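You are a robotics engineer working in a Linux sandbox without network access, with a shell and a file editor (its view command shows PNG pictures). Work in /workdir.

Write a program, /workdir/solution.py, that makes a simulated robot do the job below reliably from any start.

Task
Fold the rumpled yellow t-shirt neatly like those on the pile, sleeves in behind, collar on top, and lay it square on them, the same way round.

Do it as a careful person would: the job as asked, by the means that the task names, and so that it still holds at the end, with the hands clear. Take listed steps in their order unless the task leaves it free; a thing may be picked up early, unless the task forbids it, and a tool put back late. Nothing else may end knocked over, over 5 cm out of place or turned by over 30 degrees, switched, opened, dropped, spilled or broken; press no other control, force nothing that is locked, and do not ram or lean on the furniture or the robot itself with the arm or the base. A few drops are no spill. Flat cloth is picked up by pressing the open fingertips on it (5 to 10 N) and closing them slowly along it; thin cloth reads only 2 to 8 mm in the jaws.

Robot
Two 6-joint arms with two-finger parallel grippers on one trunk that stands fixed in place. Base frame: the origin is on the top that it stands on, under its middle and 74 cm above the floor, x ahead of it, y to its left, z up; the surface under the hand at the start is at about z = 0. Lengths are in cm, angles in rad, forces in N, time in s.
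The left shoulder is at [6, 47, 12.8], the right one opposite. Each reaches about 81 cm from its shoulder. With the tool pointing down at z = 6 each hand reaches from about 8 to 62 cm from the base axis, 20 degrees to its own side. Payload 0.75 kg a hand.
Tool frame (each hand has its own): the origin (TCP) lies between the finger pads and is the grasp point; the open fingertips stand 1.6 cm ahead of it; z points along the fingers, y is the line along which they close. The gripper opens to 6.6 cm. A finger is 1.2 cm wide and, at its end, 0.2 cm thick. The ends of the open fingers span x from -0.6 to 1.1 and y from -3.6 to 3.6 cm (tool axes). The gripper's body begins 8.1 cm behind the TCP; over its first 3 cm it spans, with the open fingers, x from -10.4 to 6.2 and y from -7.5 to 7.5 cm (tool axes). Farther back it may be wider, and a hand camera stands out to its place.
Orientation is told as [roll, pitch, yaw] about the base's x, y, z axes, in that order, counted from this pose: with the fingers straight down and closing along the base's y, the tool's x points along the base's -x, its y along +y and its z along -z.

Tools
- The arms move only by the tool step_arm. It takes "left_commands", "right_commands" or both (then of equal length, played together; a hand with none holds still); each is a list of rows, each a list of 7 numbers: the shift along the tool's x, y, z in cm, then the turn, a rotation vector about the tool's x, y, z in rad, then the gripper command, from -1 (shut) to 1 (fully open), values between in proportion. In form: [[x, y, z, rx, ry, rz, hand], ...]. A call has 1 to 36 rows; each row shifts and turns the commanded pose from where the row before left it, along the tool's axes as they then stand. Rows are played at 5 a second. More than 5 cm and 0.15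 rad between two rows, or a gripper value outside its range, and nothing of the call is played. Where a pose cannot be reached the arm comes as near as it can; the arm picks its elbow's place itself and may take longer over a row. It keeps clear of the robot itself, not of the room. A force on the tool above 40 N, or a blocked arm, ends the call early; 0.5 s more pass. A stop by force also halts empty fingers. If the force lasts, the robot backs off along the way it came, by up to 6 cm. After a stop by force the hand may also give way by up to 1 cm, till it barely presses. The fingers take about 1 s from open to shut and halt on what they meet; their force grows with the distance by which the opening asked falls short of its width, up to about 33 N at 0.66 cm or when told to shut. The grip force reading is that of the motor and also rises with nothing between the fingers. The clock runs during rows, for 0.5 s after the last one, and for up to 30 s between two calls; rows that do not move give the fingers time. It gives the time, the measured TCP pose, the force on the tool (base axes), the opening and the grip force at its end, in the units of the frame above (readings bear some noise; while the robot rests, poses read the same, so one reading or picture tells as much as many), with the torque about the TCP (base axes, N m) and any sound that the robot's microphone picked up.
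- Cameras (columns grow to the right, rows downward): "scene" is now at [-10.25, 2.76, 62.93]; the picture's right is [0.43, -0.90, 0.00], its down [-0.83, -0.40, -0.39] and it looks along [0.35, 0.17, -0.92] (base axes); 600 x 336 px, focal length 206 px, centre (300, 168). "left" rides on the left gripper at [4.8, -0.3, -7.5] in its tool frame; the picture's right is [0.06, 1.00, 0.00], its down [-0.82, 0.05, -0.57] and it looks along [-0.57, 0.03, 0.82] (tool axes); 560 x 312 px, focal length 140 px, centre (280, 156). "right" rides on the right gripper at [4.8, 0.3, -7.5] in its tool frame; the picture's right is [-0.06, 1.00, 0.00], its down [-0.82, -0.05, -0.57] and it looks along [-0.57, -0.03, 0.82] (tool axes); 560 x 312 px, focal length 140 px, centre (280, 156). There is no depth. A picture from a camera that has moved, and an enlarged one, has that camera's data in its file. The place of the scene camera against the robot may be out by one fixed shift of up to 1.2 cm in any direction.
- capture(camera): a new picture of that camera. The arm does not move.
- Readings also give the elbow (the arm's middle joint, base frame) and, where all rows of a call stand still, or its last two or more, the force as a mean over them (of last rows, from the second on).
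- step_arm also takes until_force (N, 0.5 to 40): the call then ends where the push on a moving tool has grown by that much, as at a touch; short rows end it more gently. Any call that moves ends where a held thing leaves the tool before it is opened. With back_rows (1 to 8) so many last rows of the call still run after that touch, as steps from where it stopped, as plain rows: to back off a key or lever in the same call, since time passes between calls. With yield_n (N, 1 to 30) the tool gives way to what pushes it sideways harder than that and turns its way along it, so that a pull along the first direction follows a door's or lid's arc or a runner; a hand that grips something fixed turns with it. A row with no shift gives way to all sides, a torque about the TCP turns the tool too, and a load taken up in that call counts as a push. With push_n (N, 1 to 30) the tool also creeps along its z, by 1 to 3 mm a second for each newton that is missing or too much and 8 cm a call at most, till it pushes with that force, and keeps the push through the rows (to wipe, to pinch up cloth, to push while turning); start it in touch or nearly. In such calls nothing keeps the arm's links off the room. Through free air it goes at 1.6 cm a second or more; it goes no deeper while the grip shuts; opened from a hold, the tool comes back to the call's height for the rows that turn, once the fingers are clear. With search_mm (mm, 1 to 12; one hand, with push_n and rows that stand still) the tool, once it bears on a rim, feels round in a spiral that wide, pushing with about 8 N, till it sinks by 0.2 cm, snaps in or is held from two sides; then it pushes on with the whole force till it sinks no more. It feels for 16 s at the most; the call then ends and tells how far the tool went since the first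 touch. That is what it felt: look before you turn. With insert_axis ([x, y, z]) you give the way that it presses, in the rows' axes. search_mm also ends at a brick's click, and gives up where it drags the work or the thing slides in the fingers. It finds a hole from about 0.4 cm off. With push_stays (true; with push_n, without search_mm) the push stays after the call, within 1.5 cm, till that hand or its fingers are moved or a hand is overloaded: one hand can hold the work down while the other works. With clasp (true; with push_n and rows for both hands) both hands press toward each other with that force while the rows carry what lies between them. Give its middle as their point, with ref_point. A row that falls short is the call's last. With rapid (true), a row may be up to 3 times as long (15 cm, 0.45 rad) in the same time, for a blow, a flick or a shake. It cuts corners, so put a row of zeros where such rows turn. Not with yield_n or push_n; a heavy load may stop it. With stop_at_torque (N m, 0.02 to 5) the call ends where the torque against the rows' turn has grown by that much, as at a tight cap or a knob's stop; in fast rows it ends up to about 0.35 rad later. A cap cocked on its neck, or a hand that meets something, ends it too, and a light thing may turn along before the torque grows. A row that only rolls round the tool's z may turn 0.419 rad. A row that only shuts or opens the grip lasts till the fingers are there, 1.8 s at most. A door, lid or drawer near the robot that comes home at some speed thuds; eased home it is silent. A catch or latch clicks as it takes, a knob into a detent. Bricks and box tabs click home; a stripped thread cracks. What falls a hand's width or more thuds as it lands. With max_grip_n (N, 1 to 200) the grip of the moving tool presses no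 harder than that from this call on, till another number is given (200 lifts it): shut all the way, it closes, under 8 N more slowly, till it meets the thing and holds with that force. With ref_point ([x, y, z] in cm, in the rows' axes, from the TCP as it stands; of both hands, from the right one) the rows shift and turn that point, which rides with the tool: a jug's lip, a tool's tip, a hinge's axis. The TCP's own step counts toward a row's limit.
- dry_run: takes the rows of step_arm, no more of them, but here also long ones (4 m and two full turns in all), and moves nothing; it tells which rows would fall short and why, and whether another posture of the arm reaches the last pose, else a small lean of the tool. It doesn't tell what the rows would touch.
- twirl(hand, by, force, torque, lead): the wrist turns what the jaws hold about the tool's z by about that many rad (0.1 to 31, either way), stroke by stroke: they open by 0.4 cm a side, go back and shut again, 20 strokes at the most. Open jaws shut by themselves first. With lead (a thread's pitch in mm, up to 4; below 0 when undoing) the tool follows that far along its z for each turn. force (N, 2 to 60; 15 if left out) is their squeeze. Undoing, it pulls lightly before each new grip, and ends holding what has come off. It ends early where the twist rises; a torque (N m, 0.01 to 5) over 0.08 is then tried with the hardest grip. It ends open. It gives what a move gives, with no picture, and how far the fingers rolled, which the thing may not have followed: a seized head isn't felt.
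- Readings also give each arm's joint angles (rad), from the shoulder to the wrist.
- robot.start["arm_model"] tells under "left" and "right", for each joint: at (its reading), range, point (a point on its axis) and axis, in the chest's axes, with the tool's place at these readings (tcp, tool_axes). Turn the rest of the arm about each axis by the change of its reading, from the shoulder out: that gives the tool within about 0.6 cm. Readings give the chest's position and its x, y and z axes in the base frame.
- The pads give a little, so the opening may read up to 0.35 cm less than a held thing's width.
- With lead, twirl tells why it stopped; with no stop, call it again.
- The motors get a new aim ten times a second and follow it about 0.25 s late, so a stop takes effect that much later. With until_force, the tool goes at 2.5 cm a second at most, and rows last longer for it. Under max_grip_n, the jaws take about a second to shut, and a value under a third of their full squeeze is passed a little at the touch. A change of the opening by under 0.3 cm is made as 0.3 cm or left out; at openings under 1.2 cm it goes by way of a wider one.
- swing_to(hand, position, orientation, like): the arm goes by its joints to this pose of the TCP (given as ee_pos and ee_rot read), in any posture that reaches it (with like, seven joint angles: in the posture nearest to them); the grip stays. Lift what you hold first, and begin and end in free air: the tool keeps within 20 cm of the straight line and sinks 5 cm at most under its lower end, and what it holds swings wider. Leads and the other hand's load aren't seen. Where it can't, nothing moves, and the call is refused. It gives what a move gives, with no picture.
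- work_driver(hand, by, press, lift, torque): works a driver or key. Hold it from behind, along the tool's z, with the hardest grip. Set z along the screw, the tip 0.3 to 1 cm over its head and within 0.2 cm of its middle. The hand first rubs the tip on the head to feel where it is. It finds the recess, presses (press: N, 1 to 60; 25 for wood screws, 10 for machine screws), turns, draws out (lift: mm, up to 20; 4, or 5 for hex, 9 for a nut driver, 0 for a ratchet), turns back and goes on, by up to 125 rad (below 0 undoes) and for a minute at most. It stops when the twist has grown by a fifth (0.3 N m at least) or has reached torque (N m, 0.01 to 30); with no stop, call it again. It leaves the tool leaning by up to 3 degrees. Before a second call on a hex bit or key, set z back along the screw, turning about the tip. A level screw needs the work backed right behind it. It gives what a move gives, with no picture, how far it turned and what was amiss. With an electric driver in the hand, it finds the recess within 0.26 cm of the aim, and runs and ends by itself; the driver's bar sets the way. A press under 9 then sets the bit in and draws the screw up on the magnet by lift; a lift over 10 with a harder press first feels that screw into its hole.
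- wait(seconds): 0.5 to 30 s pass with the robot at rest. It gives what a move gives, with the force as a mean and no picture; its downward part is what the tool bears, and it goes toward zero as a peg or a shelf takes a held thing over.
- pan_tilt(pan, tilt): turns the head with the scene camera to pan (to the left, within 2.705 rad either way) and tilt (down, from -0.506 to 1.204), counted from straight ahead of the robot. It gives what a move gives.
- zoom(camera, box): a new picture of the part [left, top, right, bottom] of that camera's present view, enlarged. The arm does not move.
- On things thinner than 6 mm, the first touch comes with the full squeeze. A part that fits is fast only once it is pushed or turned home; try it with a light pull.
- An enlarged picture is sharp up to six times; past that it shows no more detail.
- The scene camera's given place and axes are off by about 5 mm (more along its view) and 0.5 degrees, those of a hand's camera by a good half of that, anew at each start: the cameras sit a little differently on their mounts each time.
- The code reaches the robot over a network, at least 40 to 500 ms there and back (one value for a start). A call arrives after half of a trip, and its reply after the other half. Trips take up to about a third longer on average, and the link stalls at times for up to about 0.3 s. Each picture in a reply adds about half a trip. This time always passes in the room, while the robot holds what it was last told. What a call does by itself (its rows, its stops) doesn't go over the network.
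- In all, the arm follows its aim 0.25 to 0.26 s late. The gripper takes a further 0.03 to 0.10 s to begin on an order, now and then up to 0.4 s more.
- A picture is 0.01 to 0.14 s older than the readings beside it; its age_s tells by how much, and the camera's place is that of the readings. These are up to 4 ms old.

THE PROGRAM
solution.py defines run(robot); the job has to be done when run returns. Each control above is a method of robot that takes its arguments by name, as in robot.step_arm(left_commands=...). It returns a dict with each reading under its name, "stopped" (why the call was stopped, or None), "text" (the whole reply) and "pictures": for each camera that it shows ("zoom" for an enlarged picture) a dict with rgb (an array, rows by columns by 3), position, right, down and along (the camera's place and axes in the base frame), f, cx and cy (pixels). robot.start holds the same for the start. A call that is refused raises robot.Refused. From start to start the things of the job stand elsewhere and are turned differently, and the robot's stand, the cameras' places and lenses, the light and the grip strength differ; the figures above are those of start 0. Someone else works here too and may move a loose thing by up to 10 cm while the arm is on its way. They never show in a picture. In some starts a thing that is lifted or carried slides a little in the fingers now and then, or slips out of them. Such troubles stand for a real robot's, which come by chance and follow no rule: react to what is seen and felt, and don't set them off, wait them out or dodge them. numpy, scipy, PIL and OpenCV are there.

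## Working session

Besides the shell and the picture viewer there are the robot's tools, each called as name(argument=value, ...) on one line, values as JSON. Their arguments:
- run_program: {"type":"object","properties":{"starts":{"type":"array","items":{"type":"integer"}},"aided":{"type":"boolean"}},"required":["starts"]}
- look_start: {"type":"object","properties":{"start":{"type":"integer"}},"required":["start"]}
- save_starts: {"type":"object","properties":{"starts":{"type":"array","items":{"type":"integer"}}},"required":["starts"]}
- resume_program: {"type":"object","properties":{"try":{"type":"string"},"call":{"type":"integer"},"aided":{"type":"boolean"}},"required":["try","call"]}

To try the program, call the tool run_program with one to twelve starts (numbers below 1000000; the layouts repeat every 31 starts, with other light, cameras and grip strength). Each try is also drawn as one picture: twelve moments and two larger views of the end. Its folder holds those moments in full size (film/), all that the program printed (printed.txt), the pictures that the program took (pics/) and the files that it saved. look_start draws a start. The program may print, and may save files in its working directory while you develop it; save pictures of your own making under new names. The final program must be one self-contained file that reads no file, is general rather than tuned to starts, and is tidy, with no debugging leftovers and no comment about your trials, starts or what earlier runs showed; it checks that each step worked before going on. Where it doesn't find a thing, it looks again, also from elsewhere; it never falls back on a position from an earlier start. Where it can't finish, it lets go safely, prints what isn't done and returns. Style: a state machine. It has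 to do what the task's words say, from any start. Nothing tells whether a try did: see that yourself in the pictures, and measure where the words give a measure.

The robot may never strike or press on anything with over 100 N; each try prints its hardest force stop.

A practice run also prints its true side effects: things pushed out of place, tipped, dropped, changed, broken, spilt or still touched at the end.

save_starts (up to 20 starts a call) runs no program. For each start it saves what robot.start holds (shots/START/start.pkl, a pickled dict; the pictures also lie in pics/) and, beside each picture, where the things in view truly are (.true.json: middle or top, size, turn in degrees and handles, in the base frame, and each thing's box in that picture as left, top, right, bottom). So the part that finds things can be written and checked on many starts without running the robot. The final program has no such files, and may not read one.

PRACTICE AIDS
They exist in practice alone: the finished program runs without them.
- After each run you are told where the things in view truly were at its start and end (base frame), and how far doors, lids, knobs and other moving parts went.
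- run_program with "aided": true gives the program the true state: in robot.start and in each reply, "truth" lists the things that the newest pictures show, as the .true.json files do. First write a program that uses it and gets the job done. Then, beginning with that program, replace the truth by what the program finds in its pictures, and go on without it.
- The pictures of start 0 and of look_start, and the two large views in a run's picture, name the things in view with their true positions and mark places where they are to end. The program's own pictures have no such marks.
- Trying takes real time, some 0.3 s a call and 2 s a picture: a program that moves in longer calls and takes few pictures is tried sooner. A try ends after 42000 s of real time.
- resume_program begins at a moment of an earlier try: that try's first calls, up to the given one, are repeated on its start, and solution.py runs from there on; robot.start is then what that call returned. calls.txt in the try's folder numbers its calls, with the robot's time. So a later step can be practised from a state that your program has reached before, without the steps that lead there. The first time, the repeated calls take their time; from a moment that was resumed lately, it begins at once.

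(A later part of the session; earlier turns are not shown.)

```bash
cd /workdir; cat src/i_job.py
```

```text
# ---------------------------------------------------------------- the job

class State(enum.Enum):
    CALIBRATE = "calibrate"
    ASSESS = "assess"
    SHAKE_OUT = "shake_out"
    LAY_BY_SHOULDERS = "lay_by_shoulders"
    LAY_BY_HEM = "lay_by_hem"
    FOLD_SIDES = "fold_sides"
    FOLD_IN_HALF = "fold_in_half"
    SHIFT_PACKET = "shift_packet"
    LAY_ON_PILE = "lay_on_pile"
    CHECK_PILE = "check_pile"
    TAKE_OFF_PILE = "take_off_pile"
    RECOVER = "recover"
    DONE = "done"
    GIVE_UP = "give_up"


class Job:
    """The state machine: each state is a method that returns the next one."""

    TIME_LIMIT, LAST_RESTART, MOST_SETBACKS, MOST_REFOLDS, WORST_PLAN = 900.0, 560.0, 12, 2, 80.0
    HEAD_POSES = ((Eyes.PAN, Eyes.TILT), (0.6, 1.15), (-0.6, 1.15), (0.0, 0.85))
    THICKNESS = {State.FOLD_SIDES: 0.8, State.FOLD_IN_HALF: 1.4}
    FOLDED = (State.FOLD_SIDES, State.FOLD_IN_HALF)
    FINISHING = (State.FOLD_IN_HALF, State.SHIFT_PACKET, State.LAY_ON_PILE)
    INSTEAD = {State.LAY_BY_SHOULDERS: State.SHAKE_OUT, State.LAY_BY_HEM: State.SHAKE_OUT,
               State.FOLD_SIDES: State.LAY_BY_SHOULDERS, State.FOLD_IN_HALF: State.FOLD_SIDES,
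               State.SHIFT_PACKET: State.LAY_BY_SHOULDERS, State.LAY_ON_PILE: State.LAY_BY_SHOULDERS}
    SHORTEST_DIAGONAL = 39.5
    FOLD_OPENING, STRETCH = 4.4, 1.1
    RELEASE, SWEEP = 1.5, 3.0
    HALF_OPENING, HALF_INSET, HALF_SURPLUS = 5.0, 2.0, 0.9
    SPREAD, DROOP, OVERRUN = 0.8, 0.65, 0.6
    LANDINGS = ((0.0, 1.0, 0.0), (4.0, 0.8, 0.0), (10.0, 0.8, 1.0), (20.0, 0.65, 1.3))
    TOP_HEIGHT, TOP_PRINT = Pile.HEIGHT + 2.6, np.array([0.0, -3.0])

    def __init__(self, robot):
        self.robot = robot
        self.arms = Arms(robot)
        self.hands = Hands(self.arms)
        self.eyes = Eyes(robot)
        self.survey = self.sight = None
        self.collar = self.hem = self.trunk = self.laid_in = None
        self.face_up, self.sides_to_fold = False, {}
        self.last_move = None
        self.shakes = self.lays = self.refolds = self.scoops = self.setbacks = 0

    def run(self, state=State.CALIBRATE):
        while state not in (State.DONE, State.GIVE_UP):
            try:
                state = getattr(self, state.value)()
            except (Setback, self.robot.Refused) as setback:
                print(f"{state.value}: {setback}")
                state = self._after(setback, state)
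        getattr(self, state.value)()

    def _after(self, setback, state):
        """A shirt that lies out of the hands' reach is laid elsewhere; after other setbacks they are freed first."""
        self.setbacks += 1
        if self.setbacks > self.MOST_SETBACKS:
            return State.GIVE_UP
        if isinstance(setback, OutOfReach) and not any(map(self.arms.holds_cloth, SIDES)):
            return self.INSTEAD.get(state, State.RECOVER)
        return State.RECOVER

    # ---- looking

    def calibrate(self):
        """Finds how the scene camera sits by looking at the shut fingertips."""
        eyes, sightings = self.eyes, []
        eyes.turn_head()
        self.hands.go(Hands.REST, dict.fromkeys(SIDES, 0.0))
        backdrop = eyes.capture()
        for x, y, tilt in ((18, 28, 0.6), (45, 25, 0.1)):
            self.hands.go({side: outward(side, (x, y * SIGN[side], 11), tilt) for side in SIDES})
            for side in SIDES:
                tip, axes = self.arms.pose(side)
                picture = eyes.enlarge(tip, 7)
                pixel = fingertip_pixel(View(picture), backdrop, tip, axes)
                if pixel is not None:
                    sightings.append((picture, tip, pixel))
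        if len(sightings) > 1:
            eyes.correction = camera_correction(sightings)[0]
        eyes.calibrated = True
        return State.ASSESS

    def look(self, height):
        """Finds the pile, the table and the shirt, turning the head elsewhere for what does not show."""
        eyes = self.eyes
        self.hands.park()
        self.sight = None
        for index, head in enumerate(self.HEAD_POSES):
            if index:
                eyes.turn_head(*head)
            eyes.capture()
            eyes.find_pile()
            if eyes.pile is not None:
                if self.survey is None or eyes.pile.shift_from(self.survey.pile) > 2:
                    eyes.table = Table(eyes.overview)
                    self.survey = Survey(eyes)
                self.sight = eyes.find_shirt(height)
            if self.sight is not None:
                break
        if index:
            eyes.turn_head()
            eyes.capture()
        if eyes.pile is None:
            raise Setback("the pile is nowhere to be seen")

    def assess(self):
        """Looks at how the shirt lies and chooses the next move."""
        self.look(self.THICKNESS.get(self.last_move, CLOTH_HEIGHT))
        if self.sight is None:
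            raise Setback("the shirt is nowhere to be seen")
        state = self._judge_packet() if self.last_move is State.FOLD_IN_HALF else None
        if state is None and self.last_move in self.FOLDED:
            state = self._judge_strip()
        state = state or self._judge_spread()
        return State.GIVE_UP if self.arms.reading["time"] > self.TIME_LIMIT and state not in self.FINISHING else state

    def _late(self):
        """Whether there is no time left to begin afresh."""
        return self.arms.reading["time"] > self.LAST_RESTART

    def _judge_spread(self):
        """The next move for a shirt that is not folded: folding, if one of its sides lies straight, else spreading."""
        sight, former, hems = self.sight, self.collar, likely_hems(self.sight.silhouette)
        self.collar = sight.collar_above_print(10) or sight.front_collar() or sight.neck_opposite(hems)
        self.face_up = self.collar is not None
        if self.face_up and sight.print_middle is not None:
            self.sides_to_fold = self._straight_sides()
            if self.sides_to_fold:
                return State.FOLD_SIDES
        elif not self.face_up and sight.silhouette.area > 750:
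            self.collar = self._find_collar(former)
            self.face_up = self.collar is not None and sight.area_of(sight.print, self.collar, (0, -14), (8, 9)) > 2
        self.hem = self._find_hem(hems)
        if self.lays >= 5 or (self.collar is None and self.hem is None):
            return State.SHAKE_OUT
        hem_next = self.last_move is State.LAY_BY_SHOULDERS and self.hem is not None and self.survey.suits_hem()
        return State.LAY_BY_HEM if self.collar is None or hem_next else State.LAY_BY_SHOULDERS

    def _straight_sides(self):
        """The sides along which the shirt lies smooth and at its full length, each with its fault and its trunk."""
        sight, found = self.sight, {}
        for way in (1, -1):
            trunk = sight.trunk(self.collar, way)
            side, hem = trunk.sides[way], trunk.hem
            fault = max((LENGTH - trunk.length) / 2.4, side.roughness / 0.8, abs(side.slope) / 0.2, hem.roughness / 0.8,
                        abs(hem.slope) / 0.2, abs(trunk.frame.local(sight.print_middle)[0]) / 2.0, sight.wrinkles(trunk) / 25,
                        (sight.silhouette.distance(trunk.frame.world((way * 10.5, -4))) + 2.5) / 2.0)
            if side.seen and hem.seen and fault < 1 + 0.3 * max(self.lays - 1, 0):
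                found[way] = fault, trunk
        return found

    def _find_collar(self, former):
        """The collar by its outline alone; a poorer likeness will do where the last move should have left it."""
        expected = [] if former is None else [former.origin]
        if self.last_move is State.SHAKE_OUT:
            expected += [self.laid_in.world(on_diagonal((0, 0), way)) for way in (1, -1)]
        for error, collar in self.sight.collars():
            if error < (0.42 if any(np.linalg.norm(collar.origin - spot) < 8 for spot in expected) else 0.26):
                return collar
        return None

    def _find_hem(self, hems):
        """The frame and width of the likeliest hem, or None; a poorer one will do where the last move should have left it."""
        expected = {State.LAY_BY_SHOULDERS: -LENGTH, State.LAY_BY_HEM: -LENGTH, State.SHAKE_OUT: -31}.get(self.last_move)
        if expected is not None:
            spot = self.laid_in.world((0, expected))
            hems = [(doubt - 5 * (np.linalg.norm(frame.origin - spot) < 9), frame, width) for doubt, frame, width in hems]
        doubt, *hem = min(hems, key=cost_of, default=[math.inf])
        return hem if doubt < 3.5 else None

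    def _folded_trunk(self):
        """Finds the trunk of a shirt that lies about as it was folded; tells whether it did."""
        neck = self.sight.neck(self.laid_in.angle)
        if neck is not None:
            self.trunk = self.sight.trunk(neck)
            self.collar, self.face_up = self.trunk.frame, True
        return neck is not None

    def _judge_strip(self):
        """The next move for a shirt whose sides have been folded, or None if it has to be spread out again."""
        if not self._folded_trunk() or self.trunk.length < 39 or self.trunk.hem.roughness > 1.5:
            return None
        trunk = self.trunk
        faults = {way: max(abs(trunk.reach(way, -5) - CREASE) / 2.1, abs(trunk.reach(way, -40) - HEM_CREASE) / 3.0,
                           trunk.sides[way].bulge / 1.7) for way in (1, -1)}
        self.sides_to_fold = {way: (fault, trunk) for way, fault in faults.items() if fault < 1}
        worst = max(*faults.values(), abs(trunk.width(-5) - 2 * Pile.HALF_SIZE[0]) / 2.0, (trunk.width(-40) - 2 * CREASE) / 1.5,
                    abs(trunk.reach(1, -5) - trunk.reach(-1, -5)) / 3.8, self.sight.wrinkles(trunk) / 45)
        if worst < 1 + 0.1 * self.refolds + 0.5 * self._late():
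            return State.FOLD_IN_HALF
        return State.FOLD_SIDES if self.sides_to_fold and self.refolds < self.MOST_REFOLDS else None

    def _judge_packet(self):
        """The next move if the shirt lies folded in half and fit for the pile, else None."""
        if not self._folded_trunk():
            return None
        trunk = self.trunk
        faults = [abs(trunk.top + trunk.length - 2 * Pile.HALF_SIZE[1]) / 2.6, abs(trunk.hem.slope) / 0.15]
        faults += [abs(trunk.width(-4) - 2 * Pile.HALF_SIZE[0]) / 2.4, abs(trunk.width(-18) - 2 * Pile.HALF_SIZE[0]) / 3.0]
        faults += [side.bulge / 1.4 for side in trunk.sides.values()]
        if max(faults) > 1 + self._late() or self.scoops >= 4:
            return None
        stay, = self.survey.packet(trunk.frame, self._inside_creases(GRIP_FROM_FOLD - trunk.length, 0), np.zeros((1, 2)))
        cramped = min(map(cost_of, self._shifts().values())) < stay
        return State.SHIFT_PACKET if cramped and self.scoops < 2 else State.LAY_ON_PILE

    # ---- spreading the shirt out

    def _cheapest(self, options, kind=Plan):
        """The plan, and what goes with it, of the least awkward option: a cost, the arguments of a plan and more."""
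        total, best = math.inf, None
        for cost, arguments, *more in sorted(options, key=cost_of):
            if cost < total:
                plan = kind(self.eyes.pile, *arguments)
                if cost + plan.cost < total and plan.cost < self.WORST_PLAN:
                    total, best = cost + plan.cost, (plan, *more)
        if best is None:
            raise OutOfReach("the hands cannot work there")
        return best

    def shake_out(self):
        """Spreads the shirt out anew, beginning with a corner that stands out."""
        silhouette = self.sight.silhouette
        radii = np.linalg.norm(silhouette.outline - silhouette.centre, axis=1)
        tips = sorted(tips_of(silhouette), key=lambda tip: -np.roll(radii, 20 - tip[0])[:41].mean())
        if not tips:
            raise Setback("no corner of the shirt shows")
        index, inwards, _ = tips[max(self.shakes - 1, 0) % min(3, len(tips))]
        return self._shake_from(Pinch(silhouette.outline[index] + 2.3 * inwards, heading(inwards) + QUARTER, 0.4, 0.7))

    def take_off_pile(self):
        """Spreads a shirt that lies badly on the pile out anew, by its shoulders if its print tells where they are."""
        frame, middle = self.eyes.pile.frame, self.sight.print_middle
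        self.lays = 0
        if middle is None or np.abs(frame.local(middle) - self.TOP_PRINT).max() > 4:
            return self._shake_from(Pinch(frame.origin if middle is None else middle, frame.angle, self.TOP_HEIGHT - 1, 0.2))
        self.collar = self.sight.fit_print(frame.angle)[0].moved((0, PRINT_DEPTH - 2))
        pinches = [Pinch(self.collar.world(NECK_SPOT * (way, 1)), self.collar.angle, Pile.HEIGHT + 1.0, 1) for way in (1, -1)]
        return self._lay_sheet(State.LAY_BY_SHOULDERS, pinches, True, NECK_SPOT[0] + 0.6)

    def _shake_from(self, corner):
        """Hangs the shirt from this corner, takes its lowest corner too and lays it out between the two.

        Corners that lie less than a diagonal apart are the two cuffs; it is then hung from the second one first.
        """
        self.shakes, self.lays, self.refolds, self.collar = self.shakes + 1, 0, 0, None
        for cuff in (-1, 1):
            first, trail = self._draw_trail(corner, cuff)
            corner = self._far_end(trail)
            span = min(np.linalg.norm(self.arms.place(first) - corner.point) + 4, 51)
            if span > self.SHORTEST_DIAGONAL or cuff == 1:
                break
            self.hands.let_go([first])
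            self.hands.park()
        second, options = OTHER[first], []
        for way in (1, -1):
            spots = across((way * span / 2, 0), first)
            cost, frame = self.survey.diagonal(first, way, cuff)
            legs = hang_and_lay({first: self.arms.aim[first][0], second: corner.point},
                                {side: frame.world(spot) for side, spot in spots.items()}, frame.v, DIAGONAL_SLOPE)
            options.append((cost, ({first: self.arms.aim[first], second: corner}, legs, 0.3), frame))
        plan, self.laid_in = self._cheapest(options)
        self.hands.pinch({second: plan.starts[second]}, 3.2)
        self.hands.carry(plan.legs[0], 4.0, rest=3)
        self.hands.carry(plan.legs[1], 3.5)
        self.hands.let_go(SIDES)
        return State.ASSESS

    def _far_end(self, trail):
        """The pinch at the far end of the trailing shirt."""
        self.eyes.capture()
        sight = self.eyes.find_shirt()
        if sight is None:
            raise Setback("the trailing shirt does not show")
        cloth = sight.silhouette.grid.points()[sight.silhouette.mask]
        tip = cloth[trail.local(cloth)[:, 1].argmin()]
        inwards = unit(cloth[np.linalg.norm(cloth - tip, axis=1) < 4].mean(0) - tip)
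        return Pinch(tip + 2.0 * inwards, heading(inwards) + QUARTER, strictness=1)

    def _draw_trail(self, pinch, cuff):
        """Lifts the shirt by a pinch, presumably on this cuff, and draws it over the table; tells the hand and where."""
        options = []
< truncated 16 characters > in SIDES:
            cost, frame = self.survey.trail(side, cuff)
            lay = lay_points(frame.origin, frame.v, TRAIL_SLOPE)
            lift = np.array([pinch.point + 14 * UP, at_height((3 * pinch.point + lay[0]) / 4, 38 + pinch.point[2]), lay[0]])
            plan = {side: pinch}, [{side: lift}, {side: lay[1:]}], 0.1
            options.append((cost + 4 * (SIGN[side] * self.eyes.pile.frame.origin[1] > 0), plan, side, frame))
        plan, side, frame = self._cheapest(options)
        self.hands.pinch(plan.starts, 4.0)
        self.last_move, self.laid_in = State.SHAKE_OUT, frame
        self.hands.carry(plan.legs[0], 4.5, rest=3)
        self.hands.carry(plan.legs[1], 4.0)
        return side, frame

    def lay_by_shoulders(self):
        """Hangs the shirt from its shoulders and lays it down face up; one that is tucked in is pinched near the neck."""
        collar, silhouette, pinches = self.collar, self.sight.silhouette, []
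        for way in (1, -1):
            seam, inwards = np.array([way * 12.5, -2.8]), unit([-way * 0.45, -1])
            outside = silhouette.distance(collar.world(seam))
            edge = seam if outside < -2 else collar.local(silhouette.nearest_edge(collar.world(seam)))
            spot = NECK_SPOT * (way, 1) if outside > 3.3 or self.last_move in self.FOLDED else edge + 1.8 * inwards
            pinches.append(Pinch(collar.world(spot), collar.angle - QUARTER + heading(inwards), strictness=2))
        half_span = min(np.linalg.norm(pinches[0].point - pinches[1].point) / 2 + 0.9, SHOULDER_SPOT[0])
        return self._lay_sheet(State.LAY_BY_SHOULDERS, pinches, self.face_up, half_span)

    def lay_by_hem(self):
        """Hangs the shirt from the corners of its hem and lays it down face up."""
        frame, width = self.hem
        face_up = self.sight.area_of(self.sight.print, frame, (0, LENGTH - PRINT_DEPTH), (9, 9)) > 10
        pinches = [Pinch(frame.world((way * (width / 2 - 2.3), 1.7)), frame.angle, strictness=3) for way in (1, -1)]
        return self._lay_sheet(State.LAY_BY_HEM, pinches, face_up, min(width / 2 - 0.8, CORNER_SPOT[0]))

    def _lay_sheet(self, move, pinches, face_up, half_span):
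        """Lifts the shirt by two pinches, the first on its right as it lies, and draws it out over the table."""
        spot, way = (SHOULDER_SPOT, 1) if move is State.LAY_BY_SHOULDERS else (CORNER_SPOT, -1)
        options = []
        for hand in SIDES:
            starts = dict(zip((hand, OTHER[hand]), pinches if face_up else pinches[::-1]))
            points = {side: pinch.point for side, pinch in starts.items()}
            cost, frame = self.survey.sheet(spot, hand)
            cost += pair_cost({side: point[:2] for side, point in points.items()})
            ends = {side: frame.world(end) for side, end in across((half_span, spot[1]), hand).items()}
            options.append((cost, (starts, hang_and_lay(points, ends, way * frame.v, SHEET_SLOPE), 0.7), frame))
        plan, frame = self._cheapest(options)
        self.hands.pinch(plan.starts, *((3.2,) if move is State.LAY_BY_SHOULDERS else (4.0, SIDES)))
        self.last_move, self.laid_in, self.lays, self.refolds = move, frame, self.lays + 1, 0
        self.hands.carry(plan.legs[0], 4.0, rest=3)
        self.hands.carry(plan.legs[1], 3.5)
        if face_up:
            self.hands.set_down(dict.fromkeys(SIDES, 0.3))
            self.hands.spread_and_let_go(SIDES, 3.5)
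        else:
            self.hands.let_go(SIDES, 3.2)
        return State.ASSESS

    # ---- folding

    def fold_sides(self):
        """Hangs the shirt from the crease of one side and lays it down to and fro, so that both sides come to lie under it."""
        options = []
        for (way, top_hand), (cost, frame) in self.survey.strips.items():
            if way not in self.sides_to_fold:
                continue
            fault, trunk = self.sides_to_fold[way]
            hands, offsets = (top_hand, OTHER[top_hand]), np.array(FAN_PINCHES)
            if trunk.open_side:
                offsets[1] -= np.clip(HALF_WIDTH - trunk.reach(way, -40), 0, 2)
            else:
                offsets = np.minimum(offsets, trunk.reach(way, np.array([-5, -40])) - 1.2)
            spots = trunk.crease_ends(way, *offsets)
            top, hem = map(fan_way, offsets, FAN_CREASES)
            span = max(np.linalg.norm(spots[0] - spots[1]), 35.5) + self.STRETCH
            levels = np.sqrt(span ** 2 - ((top - hem) ** 2).sum(-1)) * [[0], [-1]] + TOP_PINCH + self.STRETCH / 2
            lay = {side: at_height(frame.world(np.stack([way * profile[:, 0], level], -1)), profile[:, 1])
                   for side, profile, level in zip(hands, (top, hem), levels)}
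            pinches = {side: Pinch(trunk.frame.world(spot), trunk.frame.angle + QUARTER, strictness=8) for side, spot in zip(hands, spots)}
            points = {side: pinch.point for side, pinch in pinches.items()}
            legs = [hang_points(points, {side: lay[side][0] for side in SIDES})]
            legs += [{side: lay[side][part] for side in SIDES} for part in (slice(1, len(FAN_SLOPE)), slice(len(FAN_SLOPE), None))]
            cost += 6 * fault ** 2 + pair_cost({side: point[:2] for side, point in points.items()})
            options.append((cost, (pinches, legs, 3.0), way, frame, hands[1]))
        plan, way, frame, hem_hand = self._cheapest(options)
        self.hands.pinch(plan.starts, self.FOLD_OPENING, [hem_hand])
        self.refolds += self.last_move in self.FOLDED
        self.last_move, self.laid_in = State.FOLD_SIDES, frame
        self.hands.carry(plan.legs[0], 3.5, rest=3)
        self.hands.lay(plan.legs[1], 3.0)
        self.hands.lay(plan.legs[2], 2.5)
        self.hands.let_go(SIDES, self.RELEASE, self.SWEEP * way * frame.u)
        return State.ASSESS

    def _inside_creases(self, level, inset):
        """Spots so far inside the two creases at this level, shared out between the hands as the pile needs it."""
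        return {side: self.trunk.edge_at(way, level) - (way * inset, 0) for side, way in self.survey.edge_of.items()}

    def _abreast(self, frame, half_span, profile):
        """The ways on which the hands, to either side of a frame's middle line, follow a profile to its origin."""
        return {side: lay_points(frame.world((way * half_span, 0)), frame.v, profile) for side, way in self.survey.edge_of.items()}

    def fold_in_half(self):
        """Lifts the strip's middle and draws it over the hem, so that the hem's half rolls under the collar's."""
        frame, spots = self.trunk.frame, self._inside_creases(-self.trunk.length / 2 - self.HALF_SURPLUS, self.HALF_INSET)
        ends = {side: frame.world(spot + (0.3 * np.sign(spot[0]), -HALF_FOLD_TRAVEL)) for side, spot in spots.items()}
        legs = [{side: lay_points(ends[side], -frame.v, profile) for side in SIDES} for profile in (HALF_FOLD_RISE, HALF_FOLD_SLOPE)]
        pinches = {side: Pinch(frame.world(spot), frame.angle, 0.5, 12) for side, spot in spots.items()}
        plan, = self._cheapest([(0, (pinches, legs, 4.0))])
        self.hands.pinch(plan.starts, self.HALF_OPENING, SIDES)
        self.last_move, self.laid_in, self.scoops = State.FOLD_IN_HALF, frame, 0
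        self.hands.carry(plan.legs[0], 2.5)
        self.hands.lay(plan.legs[1], 2.8, exact=2)
        self.hands.let_go(SIDES, self.RELEASE + 0.7, -self.SWEEP * frame.v)
        return State.ASSESS

    def _shifts(self):
        """For each hand, the best shift by which it could draw the folded shirt towards its own side: (cost, shift)."""
        trunk, best = self.trunk, {}
        creases, middles = (self._inside_creases(level, 0) for level in (GRIP_FROM_FOLD - trunk.length, -trunk.length / 2))
        for side, way in self.survey.edge_of.items():
            shifts = np.array([(way * pull, slant * pull) for pull in range(3, 15) for slant in np.linspace(-0.8, 0.8, 9)])
            costs = 1.5 + 0.1 * np.linalg.norm(shifts, axis=1) + self.survey.packet(trunk.frame, creases, shifts)
            costs += np.max([self.survey.shifted(trunk.frame, share * shifts).room_to_scoop(middles[side]) for share in (0, 0.5, 1)], 0)
            best[side] = costs.min(), shifts[costs.argmin()]
        return best

    def _edge_grips(self, level):
        """Where the hands are to pin the folded shirt as they scoop up its creases at this level."""
        frame = self.trunk.frame
        return {side: Pinch(frame.world(spot), heading(-self.survey.edge_of[side] * frame.u), 0.8)
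                for side, spot in self._inside_creases(level, self.hands.SCOOP_DEPTH).items()}

    def shift_packet(self):
        """Draws the folded shirt by one crease to where both hands have room beside it."""
        frame, grips, options = self.trunk.frame, self._edge_grips(-self.trunk.length / 2), []
        for side, (cost, shift) in self._shifts().items():
            start = grips[side].point
            end = start + at_height(frame.world(shift) - frame.origin, 0.0)
            drag = np.array([start + 1.5 * UP, end + 1.5 * UP, end + 0.5 * UP])
            options.append((cost, ({side: grips[side]}, [{side: drag}], self.survey.edge_of), side))
        plan, side = self._cheapest(options, EdgePlan)
        self.scoops += 1
        if self.hands.scoop(side, *plan.starts[side], 8):
            start, axes = plan.starts[side]
            self.hands.carry({side: [(self.arms.aim[side][0] + point - start, axes) for point, _ in plan.legs[0][side]]}, 2.0)
        self.hands.slide_out([side])
        return State.ASSESS

    def _landings(self, starts, half_span, level):
        """Ways from these points onto the pile: (cost, legs, droop). A short run, or an aim off its middle, spares reach."""
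        pile = self.eyes.pile.frame
        far = max(SIDES, key=lambda side: np.linalg.norm(SHOULDER[side][:2] - pile.origin))
        for cost, run, miss in self.LANDINGS:
            aim = pile.moved((0, level) + miss * unit(pile.local(SHOULDER[far])))
            lay = self._abreast(aim, half_span, PACKET_SLOPE * (run, 1) + (0, Pile.HEIGHT))
            legs = [lift_points(starts, {side: way[0] for side, way in lay.items()}, 4), {side: way[1:] for side, way in lay.items()}]
            yield cost, legs, self.DROOP * run ** 2

    def lay_on_pile(self):
        """Lifts the folded shirt by its creases near the fold and lays it on the pile, collar first."""
        trunk, edge_of = self.trunk, self.survey.edge_of
        grip_level = GRIP_FROM_FOLD - trunk.length
        level = (trunk.length - trunk.top) / 2 + grip_level + self.OVERRUN
        grips, spots = self._edge_grips(grip_level), self._inside_creases(grip_level, self.hands.SCOOP_DEPTH)
        half_span = abs(spots["left"][0] - spots["right"][0]) / 2 + self.SPREAD
        heights = np.linspace(4, PACKET_SLOPE[0, 1] + Pile.HEIGHT - 2, 3)
        rise = self._abreast(trunk.frame.moved(sum(spots.values()) / 2), half_span, np.stack([-0.012 * heights ** 2, heights], -1))
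        landings = self._landings({side: way[-1] for side, way in rise.items()}, half_span, level)
        plan, = self._cheapest([(cost, (grips, [rise, *legs], edge_of, droop)) for cost, legs, droop in landings], EdgePlan)
        for count, side in enumerate(SIDES, 1):
            if not self.hands.scoop(side, *plan.starts[side], 8):
                self.scoops += 1
                self.hands.slide_out(SIDES[:count])
                return State.ASSESS
        self.last_move = State.LAY_ON_PILE
        self.hands.carry(plan.legs[0], 3.0, rest=2)
        planned_for = self.eyes.pile
        self.eyes.capture()
        self.eyes.find_pile(0.35)
        if self.eyes.pile.shift_from(planned_for) > 2.0:
            landings = self._landings({side: self.arms.aim[side][0] for side in SIDES}, half_span, level)
            plan, = self._cheapest([(cost, (self.arms.aim, legs, edge_of, droop, plan.seats)) for cost, legs, droop in landings], EdgePlan)
        else:
            self.eyes.pile = planned_for
        self.hands.carry(plan.legs[-2], 2.6, rest=3)
        self.hands.lay(plan.legs[-1], 2.6, exact=len(PACKET_SLOPE) - 1)
        self.hands.settle({side: poses[-1][0] for side, poses in plan.legs[-1].items()})
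        self.hands.slide_out(SIDES)
        return State.CHECK_PILE

    def check_pile(self):
        """Looks whether the shirt lies smooth and square on the pile; if not, it is begun afresh while there is time."""
        self.hands.park()
        self.eyes.capture()
        beside = self.eyes.find_shirt()
        if beside is not None and beside.silhouette.area > 200:
            return State.ASSESS
        self.sight = self.eyes.look_at_pile(self.TOP_HEIGHT)
        if self.sight is None:
            raise Setback("the pile does not show")
        if self.sight.print_middle is not None and max(self._faults_on_pile()) < 1:
            return State.DONE
        return State.GIVE_UP if self._late() else State.TAKE_OFF_PILE

    def _faults_on_pile(self):
        """How far the top shirt is warped, shifted, turned and beyond the pile's edges; 1 is as much as will do."""
        pile, silhouette = self.eyes.pile, self.sight.silhouette
        mark, warp = self.sight.fit_print(pile.frame.angle)
        room = self.eyes.shadow(pile.corners(0.25, self.TOP_HEIGHT - 0.5), silhouette.grid, self.TOP_HEIGHT)
        return [warp / 0.36, *np.abs(pile.frame.local(mark.origin) - self.TOP_PRINT) / (2.0, 2.2),
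                abs(mark.angle - pile.frame.angle) / 0.25, room.distance(silhouette.outline).max() / 2.3]

    # ---- ending

    def _free_hands(self):
        """Sets down what hangs from the hands, opens them and takes them to their rest."""
        arms = self.arms
        arms.resync()
        holding = [side for side in SIDES if arms.holds_cloth(side) and arms.place(side)[2] > 17]
        spot = self.survey.floor.middle if self.survey is not None else None
        keeper = min(holding, key=lambda side: reach_cost(side, spot), default=None)
        for side in sorted(SIDES, key=lambda side: side == keeper):
            if side == keeper:
                with contextlib.suppress(Setback):
                    self.hands.go({side: outward(side, at_height(spot, max(arms.place(side)[2], 30)), 0.5)})
                    arms.move({side: [(at_height(spot, 9), None)]})
                arms.resync()
            self.hands.withdraw(side)

    def recover(self):
        self._free_hands()
        if not self.eyes.calibrated:
            return State.CALIBRATE
        return State.CHECK_PILE if self.last_move is State.LAY_ON_PILE else State.ASSESS

    def done(self):
        print("The shirt lies folded on the pile.")

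    def give_up(self):
        try:
            if any(self.arms.holds_cloth(side) for side in SIDES):
                self._free_hands()
        except (Setback, self.robot.Refused) as setback:
            print(f"The hands could not be cleared: {setback}")
        print("Not done: the shirt does not lie neatly folded on the pile.")


def run(robot):
    Job(robot).run()
```

```bash
cd /workdir; cat src/a_geometry.py src/b_motion.py
```

```text
import contextlib
import enum
import functools
import itertools
import math
import re

import cv2
import numpy as np
from scipy.optimize import least_squares
from scipy.spatial.transform import Rotation

SIDES = ("left", "right")
OTHER = {"left": "right", "right": "left"}
SIGN = {"left": 1.0, "right": -1.0}
UP = np.array([0.0, 0.0, 1.0])
QUARTER = math.pi / 2

# The robot (cm, rad).
SHOULDER = {side: np.array([6.0, 47.0 * SIGN[side], 12.8]) for side in SIDES}
UPPER_ARM, FOREARM, HAND = 30.6, 30.0, 21.6
WRIST_REACH, WRIST_BEND, STOOP = 59.0, 2.08, 1.2
TOOL_DOWN = np.diag([-1.0, 1.0, -1.0])
FULL_OPENING = 6.6
FINGERTIP = np.array([0.25, 0.0, 1.6])
GRIPPER_HULL = np.array(
    [[6.2, 0, -7], [2.5, 7.5, -8.1], [2.5, -7.5, -8.1], [-2.5, 7.5, -8.1], [-2.5, -7.5, -8.1],
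     [2.5, 0, -8.1], [2, 4, -4], [2, -4, -4], [-10.4, 2.5, -8.1], [-10.4, -2.5, -8.1],
     [-13, 0, -12], [4, 0, -14], [4, 4, -20], [4, -4, -20]]) - FINGERTIP
POST_FOOT, POST_TOP = np.array([1.0, 0.0, 0.0]), np.array([-16.0, 0.0, 52.0])
HEAD, HEAD_RADIUS = np.array([-14.0, 0.0, 61.0]), 9.0
POST_RADIUS, POST_FOOT_RADIUS, ARM_FOOT_RADIUS = 2.5, 5.0, 10.7


class Setback(Exception):
    """A step did not work; the job looks again and goes on from what it sees."""


class OutOfReach(Setback):
    """The hands cannot do a step where the shirt lies."""


# ---------------------------------------------------------------- geometry

def unit(vector):
    vector = np.asarray(vector, float)
    return vector / (np.linalg.norm(vector, axis=-1, keepdims=True) + 1e-9)


def shortened(vector, length):
    return vector * min(1.0, length / (np.linalg.norm(vector) + 1e-9))


def heading(vector):
    return math.atan2(vector[1], vector[0])


def direction(angle):
    return np.stack([np.cos(angle), np.sin(angle)], -1)


def wrapped(angle, period=2 * math.pi):
    return (angle + period / 2) % period - period / 2


def at_height(xy, z):
    xy = np.asarray(xy, float)[..., :2]
    return np.concatenate([xy, np.broadcast_to(z, xy.shape[:-1])[..., None]], -1)


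def turn(rotation_vector):
    return Rotation.from_rotvec(rotation_vector).as_matrix()


def turn_between(start, end):
    """The rotation vector, in the axes of start, that leads from start to end."""
    return Rotation.from_matrix(start.T @ end).as_rotvec()


def tool_axes(yaw, tilt):
    """The tool leaning by tilt towards yaw, its fingers closing level and across yaw."""
    yaw, tilt = np.broadcast_arrays(yaw, tilt)
    ahead, sine, cosine = at_height(direction(yaw), 0.0), np.sin(tilt)[..., None], np.cos(tilt)[..., None]
    return np.stack([-cosine * ahead - sine * UP, np.cross(UP, ahead), sine * ahead - cosine * UP], -1)


def lean_of(axes):
    """The level rotation vector by which a tool leans away from straight down."""
    return unit(np.cross(-UP, axes[:, 2])) * math.acos(np.clip(-axes[2, 2], -1, 1))


def yaw_of(axes):
    """The yaw that a tool has when it is stood upright."""
    return heading(-(turn(-lean_of(axes)) @ axes)[:, 0])


def bearing(side, point):
    return heading(np.asarray(point)[:2] - SHOULDER[side][:2])


def outward(side, point, tilt):
    """The pose at point with the tool leaning straight away from the arm's shoulder."""
    return np.asarray(point, float), tool_axes(bearing(side, point), tilt)


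def give(side, point):
    """By how many cm a hand's aim has to sink for each newton that it is to press at this point."""
    return (np.linalg.norm((point - SHOULDER[side])[:2]) / 28) ** 1.8 / 28


def arm_posture(side, point, axes):
    """Shoulder-to-wrist distance, upper arm's stoop, wrist's bend and forearm's direction for poses."""
    wrist = point - HAND * axes[..., 2] - SHOULDER[side]
    span = np.linalg.norm(wrist, axis=-1)
    inner = np.arccos(np.clip((span ** 2 + FOREARM ** 2 - UPPER_ARM ** 2) / (2 * span * FOREARM), -1, 1))
    slope = np.arctan2(np.hypot(wrist[..., 0], wrist[..., 1]), wrist[..., 2])
    forearm = at_height(unit(wrist[..., :2]) * np.sin(slope + inner)[..., None], np.cos(slope + inner))
    return span, slope - inner, np.arccos(np.clip((forearm * axes[..., 2]).sum(-1), -1, 1)), forearm


def within_reach(side, point, axes):
    """The nearest pose that the arm holds without stretching out or overbending its wrist."""
    for _ in range(400):
        span, stoop, bend, _ = arm_posture(side, point, axes)
        if span <= WRIST_REACH and stoop <= STOOP and bend <= WRIST_BEND:
            break
        away = unit(point - SHOULDER[side])
        if axes[:, 2] @ away > 0.9:
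            point = point - 0.1 * away
        else:
            axes = turn(0.01 * unit(np.cross(axes[:, 2], away))) @ axes
    return point, axes


def post_distance(points):
    """The distance of points from the head and the post that carries it."""
    along = POST_TOP - POST_FOOT
    share = np.clip((points - POST_FOOT) @ along / (along @ along), 0, 1)
    return np.minimum(np.linalg.norm(points - POST_FOOT - share[..., None] * along, axis=-1) - POST_RADIUS,
                      np.linalg.norm(points - HEAD, axis=-1) - HEAD_RADIUS)


def excess(values):
    """The squares of what lies above zero."""
    return np.maximum(values, 0) ** 2


def lattice(us, vs):
    return np.array([(u, v) for u in us for v in vs], float)


def box_distance(local, half_size):
    """Signed distance of points from a rectangle about the origin."""
    beyond = np.abs(local) - half_size
    return np.linalg.norm(np.maximum(beyond, 0), axis=-1) + np.minimum(beyond.max(-1), 0)


class Frame:
    """Axes on the table: v runs towards a shirt's collar and u to the right of that."""

    def __init__(self, origin, angle):
        self.origin = np.asarray(origin, float)
        self.angle = float(angle)
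        self.v = direction(self.angle)
        self.u = np.array([self.v[1], -self.v[0]])

    def world(self, local):
        local = np.asarray(local, float)
        return self.origin + local[..., :1] * self.u + local[..., 1:] * self.v

    def local(self, points):
        offset = np.asarray(points, float)[..., :2] - self.origin
        return np.stack([offset @ self.u, offset @ self.v], -1)

    def moved(self, local=(0.0, 0.0), twist=0.0):
        return Frame(self.world(local), self.angle + twist)


# ---------------------------------------------------------------- motion

class Arms:
    """Moves both hands through poses, each the fingertips' place and the tool's axes in the base frame.

    Rows are queued, and flush() plays them in short calls.
    """

    ROW_SHIFT, ROW_TURN = 4.5, 0.14
    ROWS_PER_CALL, ROWS_WITH_CLOTH = 16, 9
    LARGEST_LAG, LARGEST_MISTURN, FRICTION, EMPTY = 5.5, 0.6, 3.0, 0.04

    def __init__(self, robot):
        self.robot = robot
        self.reading = robot.start
        self.rows = []
        self.aim = {side: self.pose(side) for side in SIDES}
        self.told = dict(self.aim)
        self.opening = {side: self.width(side) for side in SIDES}

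    def pose(self, side):
        axes = Rotation.from_euler("xyz", self.reading[side + "_ee_rot"]).as_matrix() @ TOOL_DOWN
        return np.array(self.reading[side + "_ee_pos"], float) + axes @ FINGERTIP, axes

    def place(self, side):
        return self.pose(side)[0]

    def lag(self, side):
        """How far the soft joints have left a hand from its aim."""
        return self.place(side) - self.aim[side][0]

    def width(self, side):
        return float(self.reading[side + "_grip_width"])

    def push(self, side):
        """How hard a hand that has just come down presses on what is under it."""
        return self.reading[side + "_ft_force"][2] - self.FRICTION

    def holds_cloth(self, side):
        return self.opening[side] == 0 and self.EMPTY < self.width(side) < 2.5

    def resync(self):
        """Starts afresh from where the hands are measured to be."""
        self.rows = []
        self.reading = self.robot.wait(seconds=0.5)
        self.aim = {side: self.pose(side) for side in SIDES}
        self.told = dict(self.aim)
        self.opening = {side: 0.0 if self.width(side) < 1.2 else self.width(side) for side in SIDES}

    def step(self, poses=None, openings=None):
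        """Queues one row: the hands' aims, their openings and which of them move."""
        poses, openings = poses or {}, openings or {}
        self.aim, self.opening = {**self.aim, **poses}, {**self.opening, **openings}
        self.rows.append((self.aim, self.opening, {*poses, *openings}))

    def pause(self, sides, rows):
        for _ in range(rows):
            self.step({side: self.aim[side] for side in sides})

    def work_fingers(self, openings, rows, shifts=None):
        """Queues an even change of the openings; a slight roll keeps the rows from waiting for the fingers."""
        starts = {side: (*self.aim[side], self.opening[side]) for side in openings}
        for row in range(1, rows + 1):
            roll, share = turn((0, 0, 0.004 * (row % 2))), row / rows
            self.step({side: (point + share * shifts[side] if shifts else point, axes @ roll)
                       for side, (point, axes, _) in starts.items()},
                      {side: (1 - share) * opening + share * openings[side] for side, (_, _, opening) in starts.items()})

    def flush(self):
        while self.rows:
            most = self.ROWS_WITH_CLOTH if any(self.EMPTY < self.width(side) < 2.5 for side in SIDES) else self.ROWS_PER_CALL
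            size = math.ceil(len(self.rows) / math.ceil(len(self.rows) / most))
            self.rows = self.rows[self._play(self.rows[:size]):]

    def _play(self, rows):
        """Plays rows in one call and tells how many it got through.

        The call ends early at a row that a hand cannot quite reach, or in which cloth gives way between the fingers.
        """
        sides = [side for side in SIDES if any(side in moving for _, _, moving in rows)]
        commands = {side: self._commands(side, rows) for side in sides}
        self.reading = self.robot.step_arm(**{side + "_commands": commands[side][0] for side in sides})
        stop = str(self.reading["stopped"] or "")
        short = dict(re.findall(r"(left|right) hand out of reach\D*(\d+)", self.reading["text"]))
        slip = re.search(r"row (\d+) \((left|right) hand\): the held thing left", stop)
        if slip and self.width(slip[2]) > self.EMPTY:
            short = dict.fromkeys(sides, slip[1])
        elif stop:
            raise Setback("a move was stopped: " + stop)
        played = min([len(rows), *(max(int(row), 1) for row in short.values())])
        for side in sides:
            self.told[side] = self.pose(side) if side in short else commands[side][1][played - 1]
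            point, axes = rows[played - 1][0][side]
            if (np.linalg.norm(self.place(side) - point) > self.LARGEST_LAG
                    or np.linalg.norm(turn_between(self.told[side][1], axes)) > self.LARGEST_MISTURN):
                raise Setback("a hand fell short of its pose")
        return played

    def _commands(self, side, rows):
        """A hand's commands for some rows, each cut to what the robot accepts, and the poses that they lead to."""
        (point, axes), commands, poses = self.told[side], [], []
        for aim, opening, _ in rows:
            twist = shortened(turn_between(axes, aim[side][1]), 0.148)
            swept = (turn(twist) - np.eye(3)) @ FINGERTIP
            shift = shortened(axes.T @ (aim[side][0] - point) - swept, 4.9)
            point, axes = point + axes @ (shift + swept), axes @ turn(twist)
            commands.append([*shift.tolist(), *twist.tolist(), float(min(2 * opening[side] / FULL_OPENING - 1, 1))])
            poses.append((point, axes))
        return commands, poses

    def queue(self, ways, speed=ROW_SHIFT, openings=None):
        """Queues the hands' lists of (point, axes or None) to be gone through together, at speed cm a row."""
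        here = {side: self.aim[side] for side in ways}
        fine = []
        for index in range(max(map(len, ways.values()))):
            goal = {}
            for side, way in ways.items():
                point, axes = way[min(index, len(way) - 1)]
                goal[side] = np.asarray(point, float), here[side][1] if axes is None else axes
            count = 1 + int(8 * self._rows_needed(here, goal, speed))
            fine += [{side: within_reach(side, *pose) for side, pose in poses.items()}
                     for poses in self._between(here, goal, count)]
            here = goal
        for poses, following in zip(fine, fine[1:] + [None]):
            if following is None or self._rows_needed(self.aim, following, speed) > 1:
                count = 1 + int(self._rows_needed(self.aim, poses, self.ROW_SHIFT))
                for row in self._between(self.aim, poses, count):
                    self.step(row, openings)

    def move(self, ways, speed=ROW_SHIFT, openings=None):
        self.queue(ways, speed, openings)
        self.flush()

    @staticmethod
    def _between(starts, ends, count):
        lines = {side: (*starts[side], point - starts[side][0], turn_between(starts[side][1], axes))
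                 for side, (point, axes) in ends.items()}
        return [{side: (point + share * shift, axes @ turn(share * twist))
                 for side, (point, axes, shift, twist) in lines.items()} for share in np.arange(1, count + 1) / count]

    def _rows_needed(self, starts, ends, speed):
        return max(max(np.linalg.norm(point - starts[side][0]) / speed,
                       np.linalg.norm(turn_between(starts[side][1], axes)) / self.ROW_TURN)
                   for side, (point, axes) in ends.items())

    def swing(self, side, point, axes):
        """Goes to a pose by the joints, which frees a stuck arm and makes its aim exact again."""
        angles = Rotation.from_matrix(axes @ TOOL_DOWN).as_euler("xyz")
        self.reading = self.robot.swing_to(hand=side, position=(point - axes @ FINGERTIP).tolist(),
                                           orientation=angles.tolist(), like=[0.0, -0.3, 0.0, 1.7, 0.0, 1.7, 0.0])
        self.told[side] = (point, axes) if np.linalg.norm(self.place(side) - point) < 3 else self.pose(side)
        self.aim = {**self.aim, side: self.told[side]}
```

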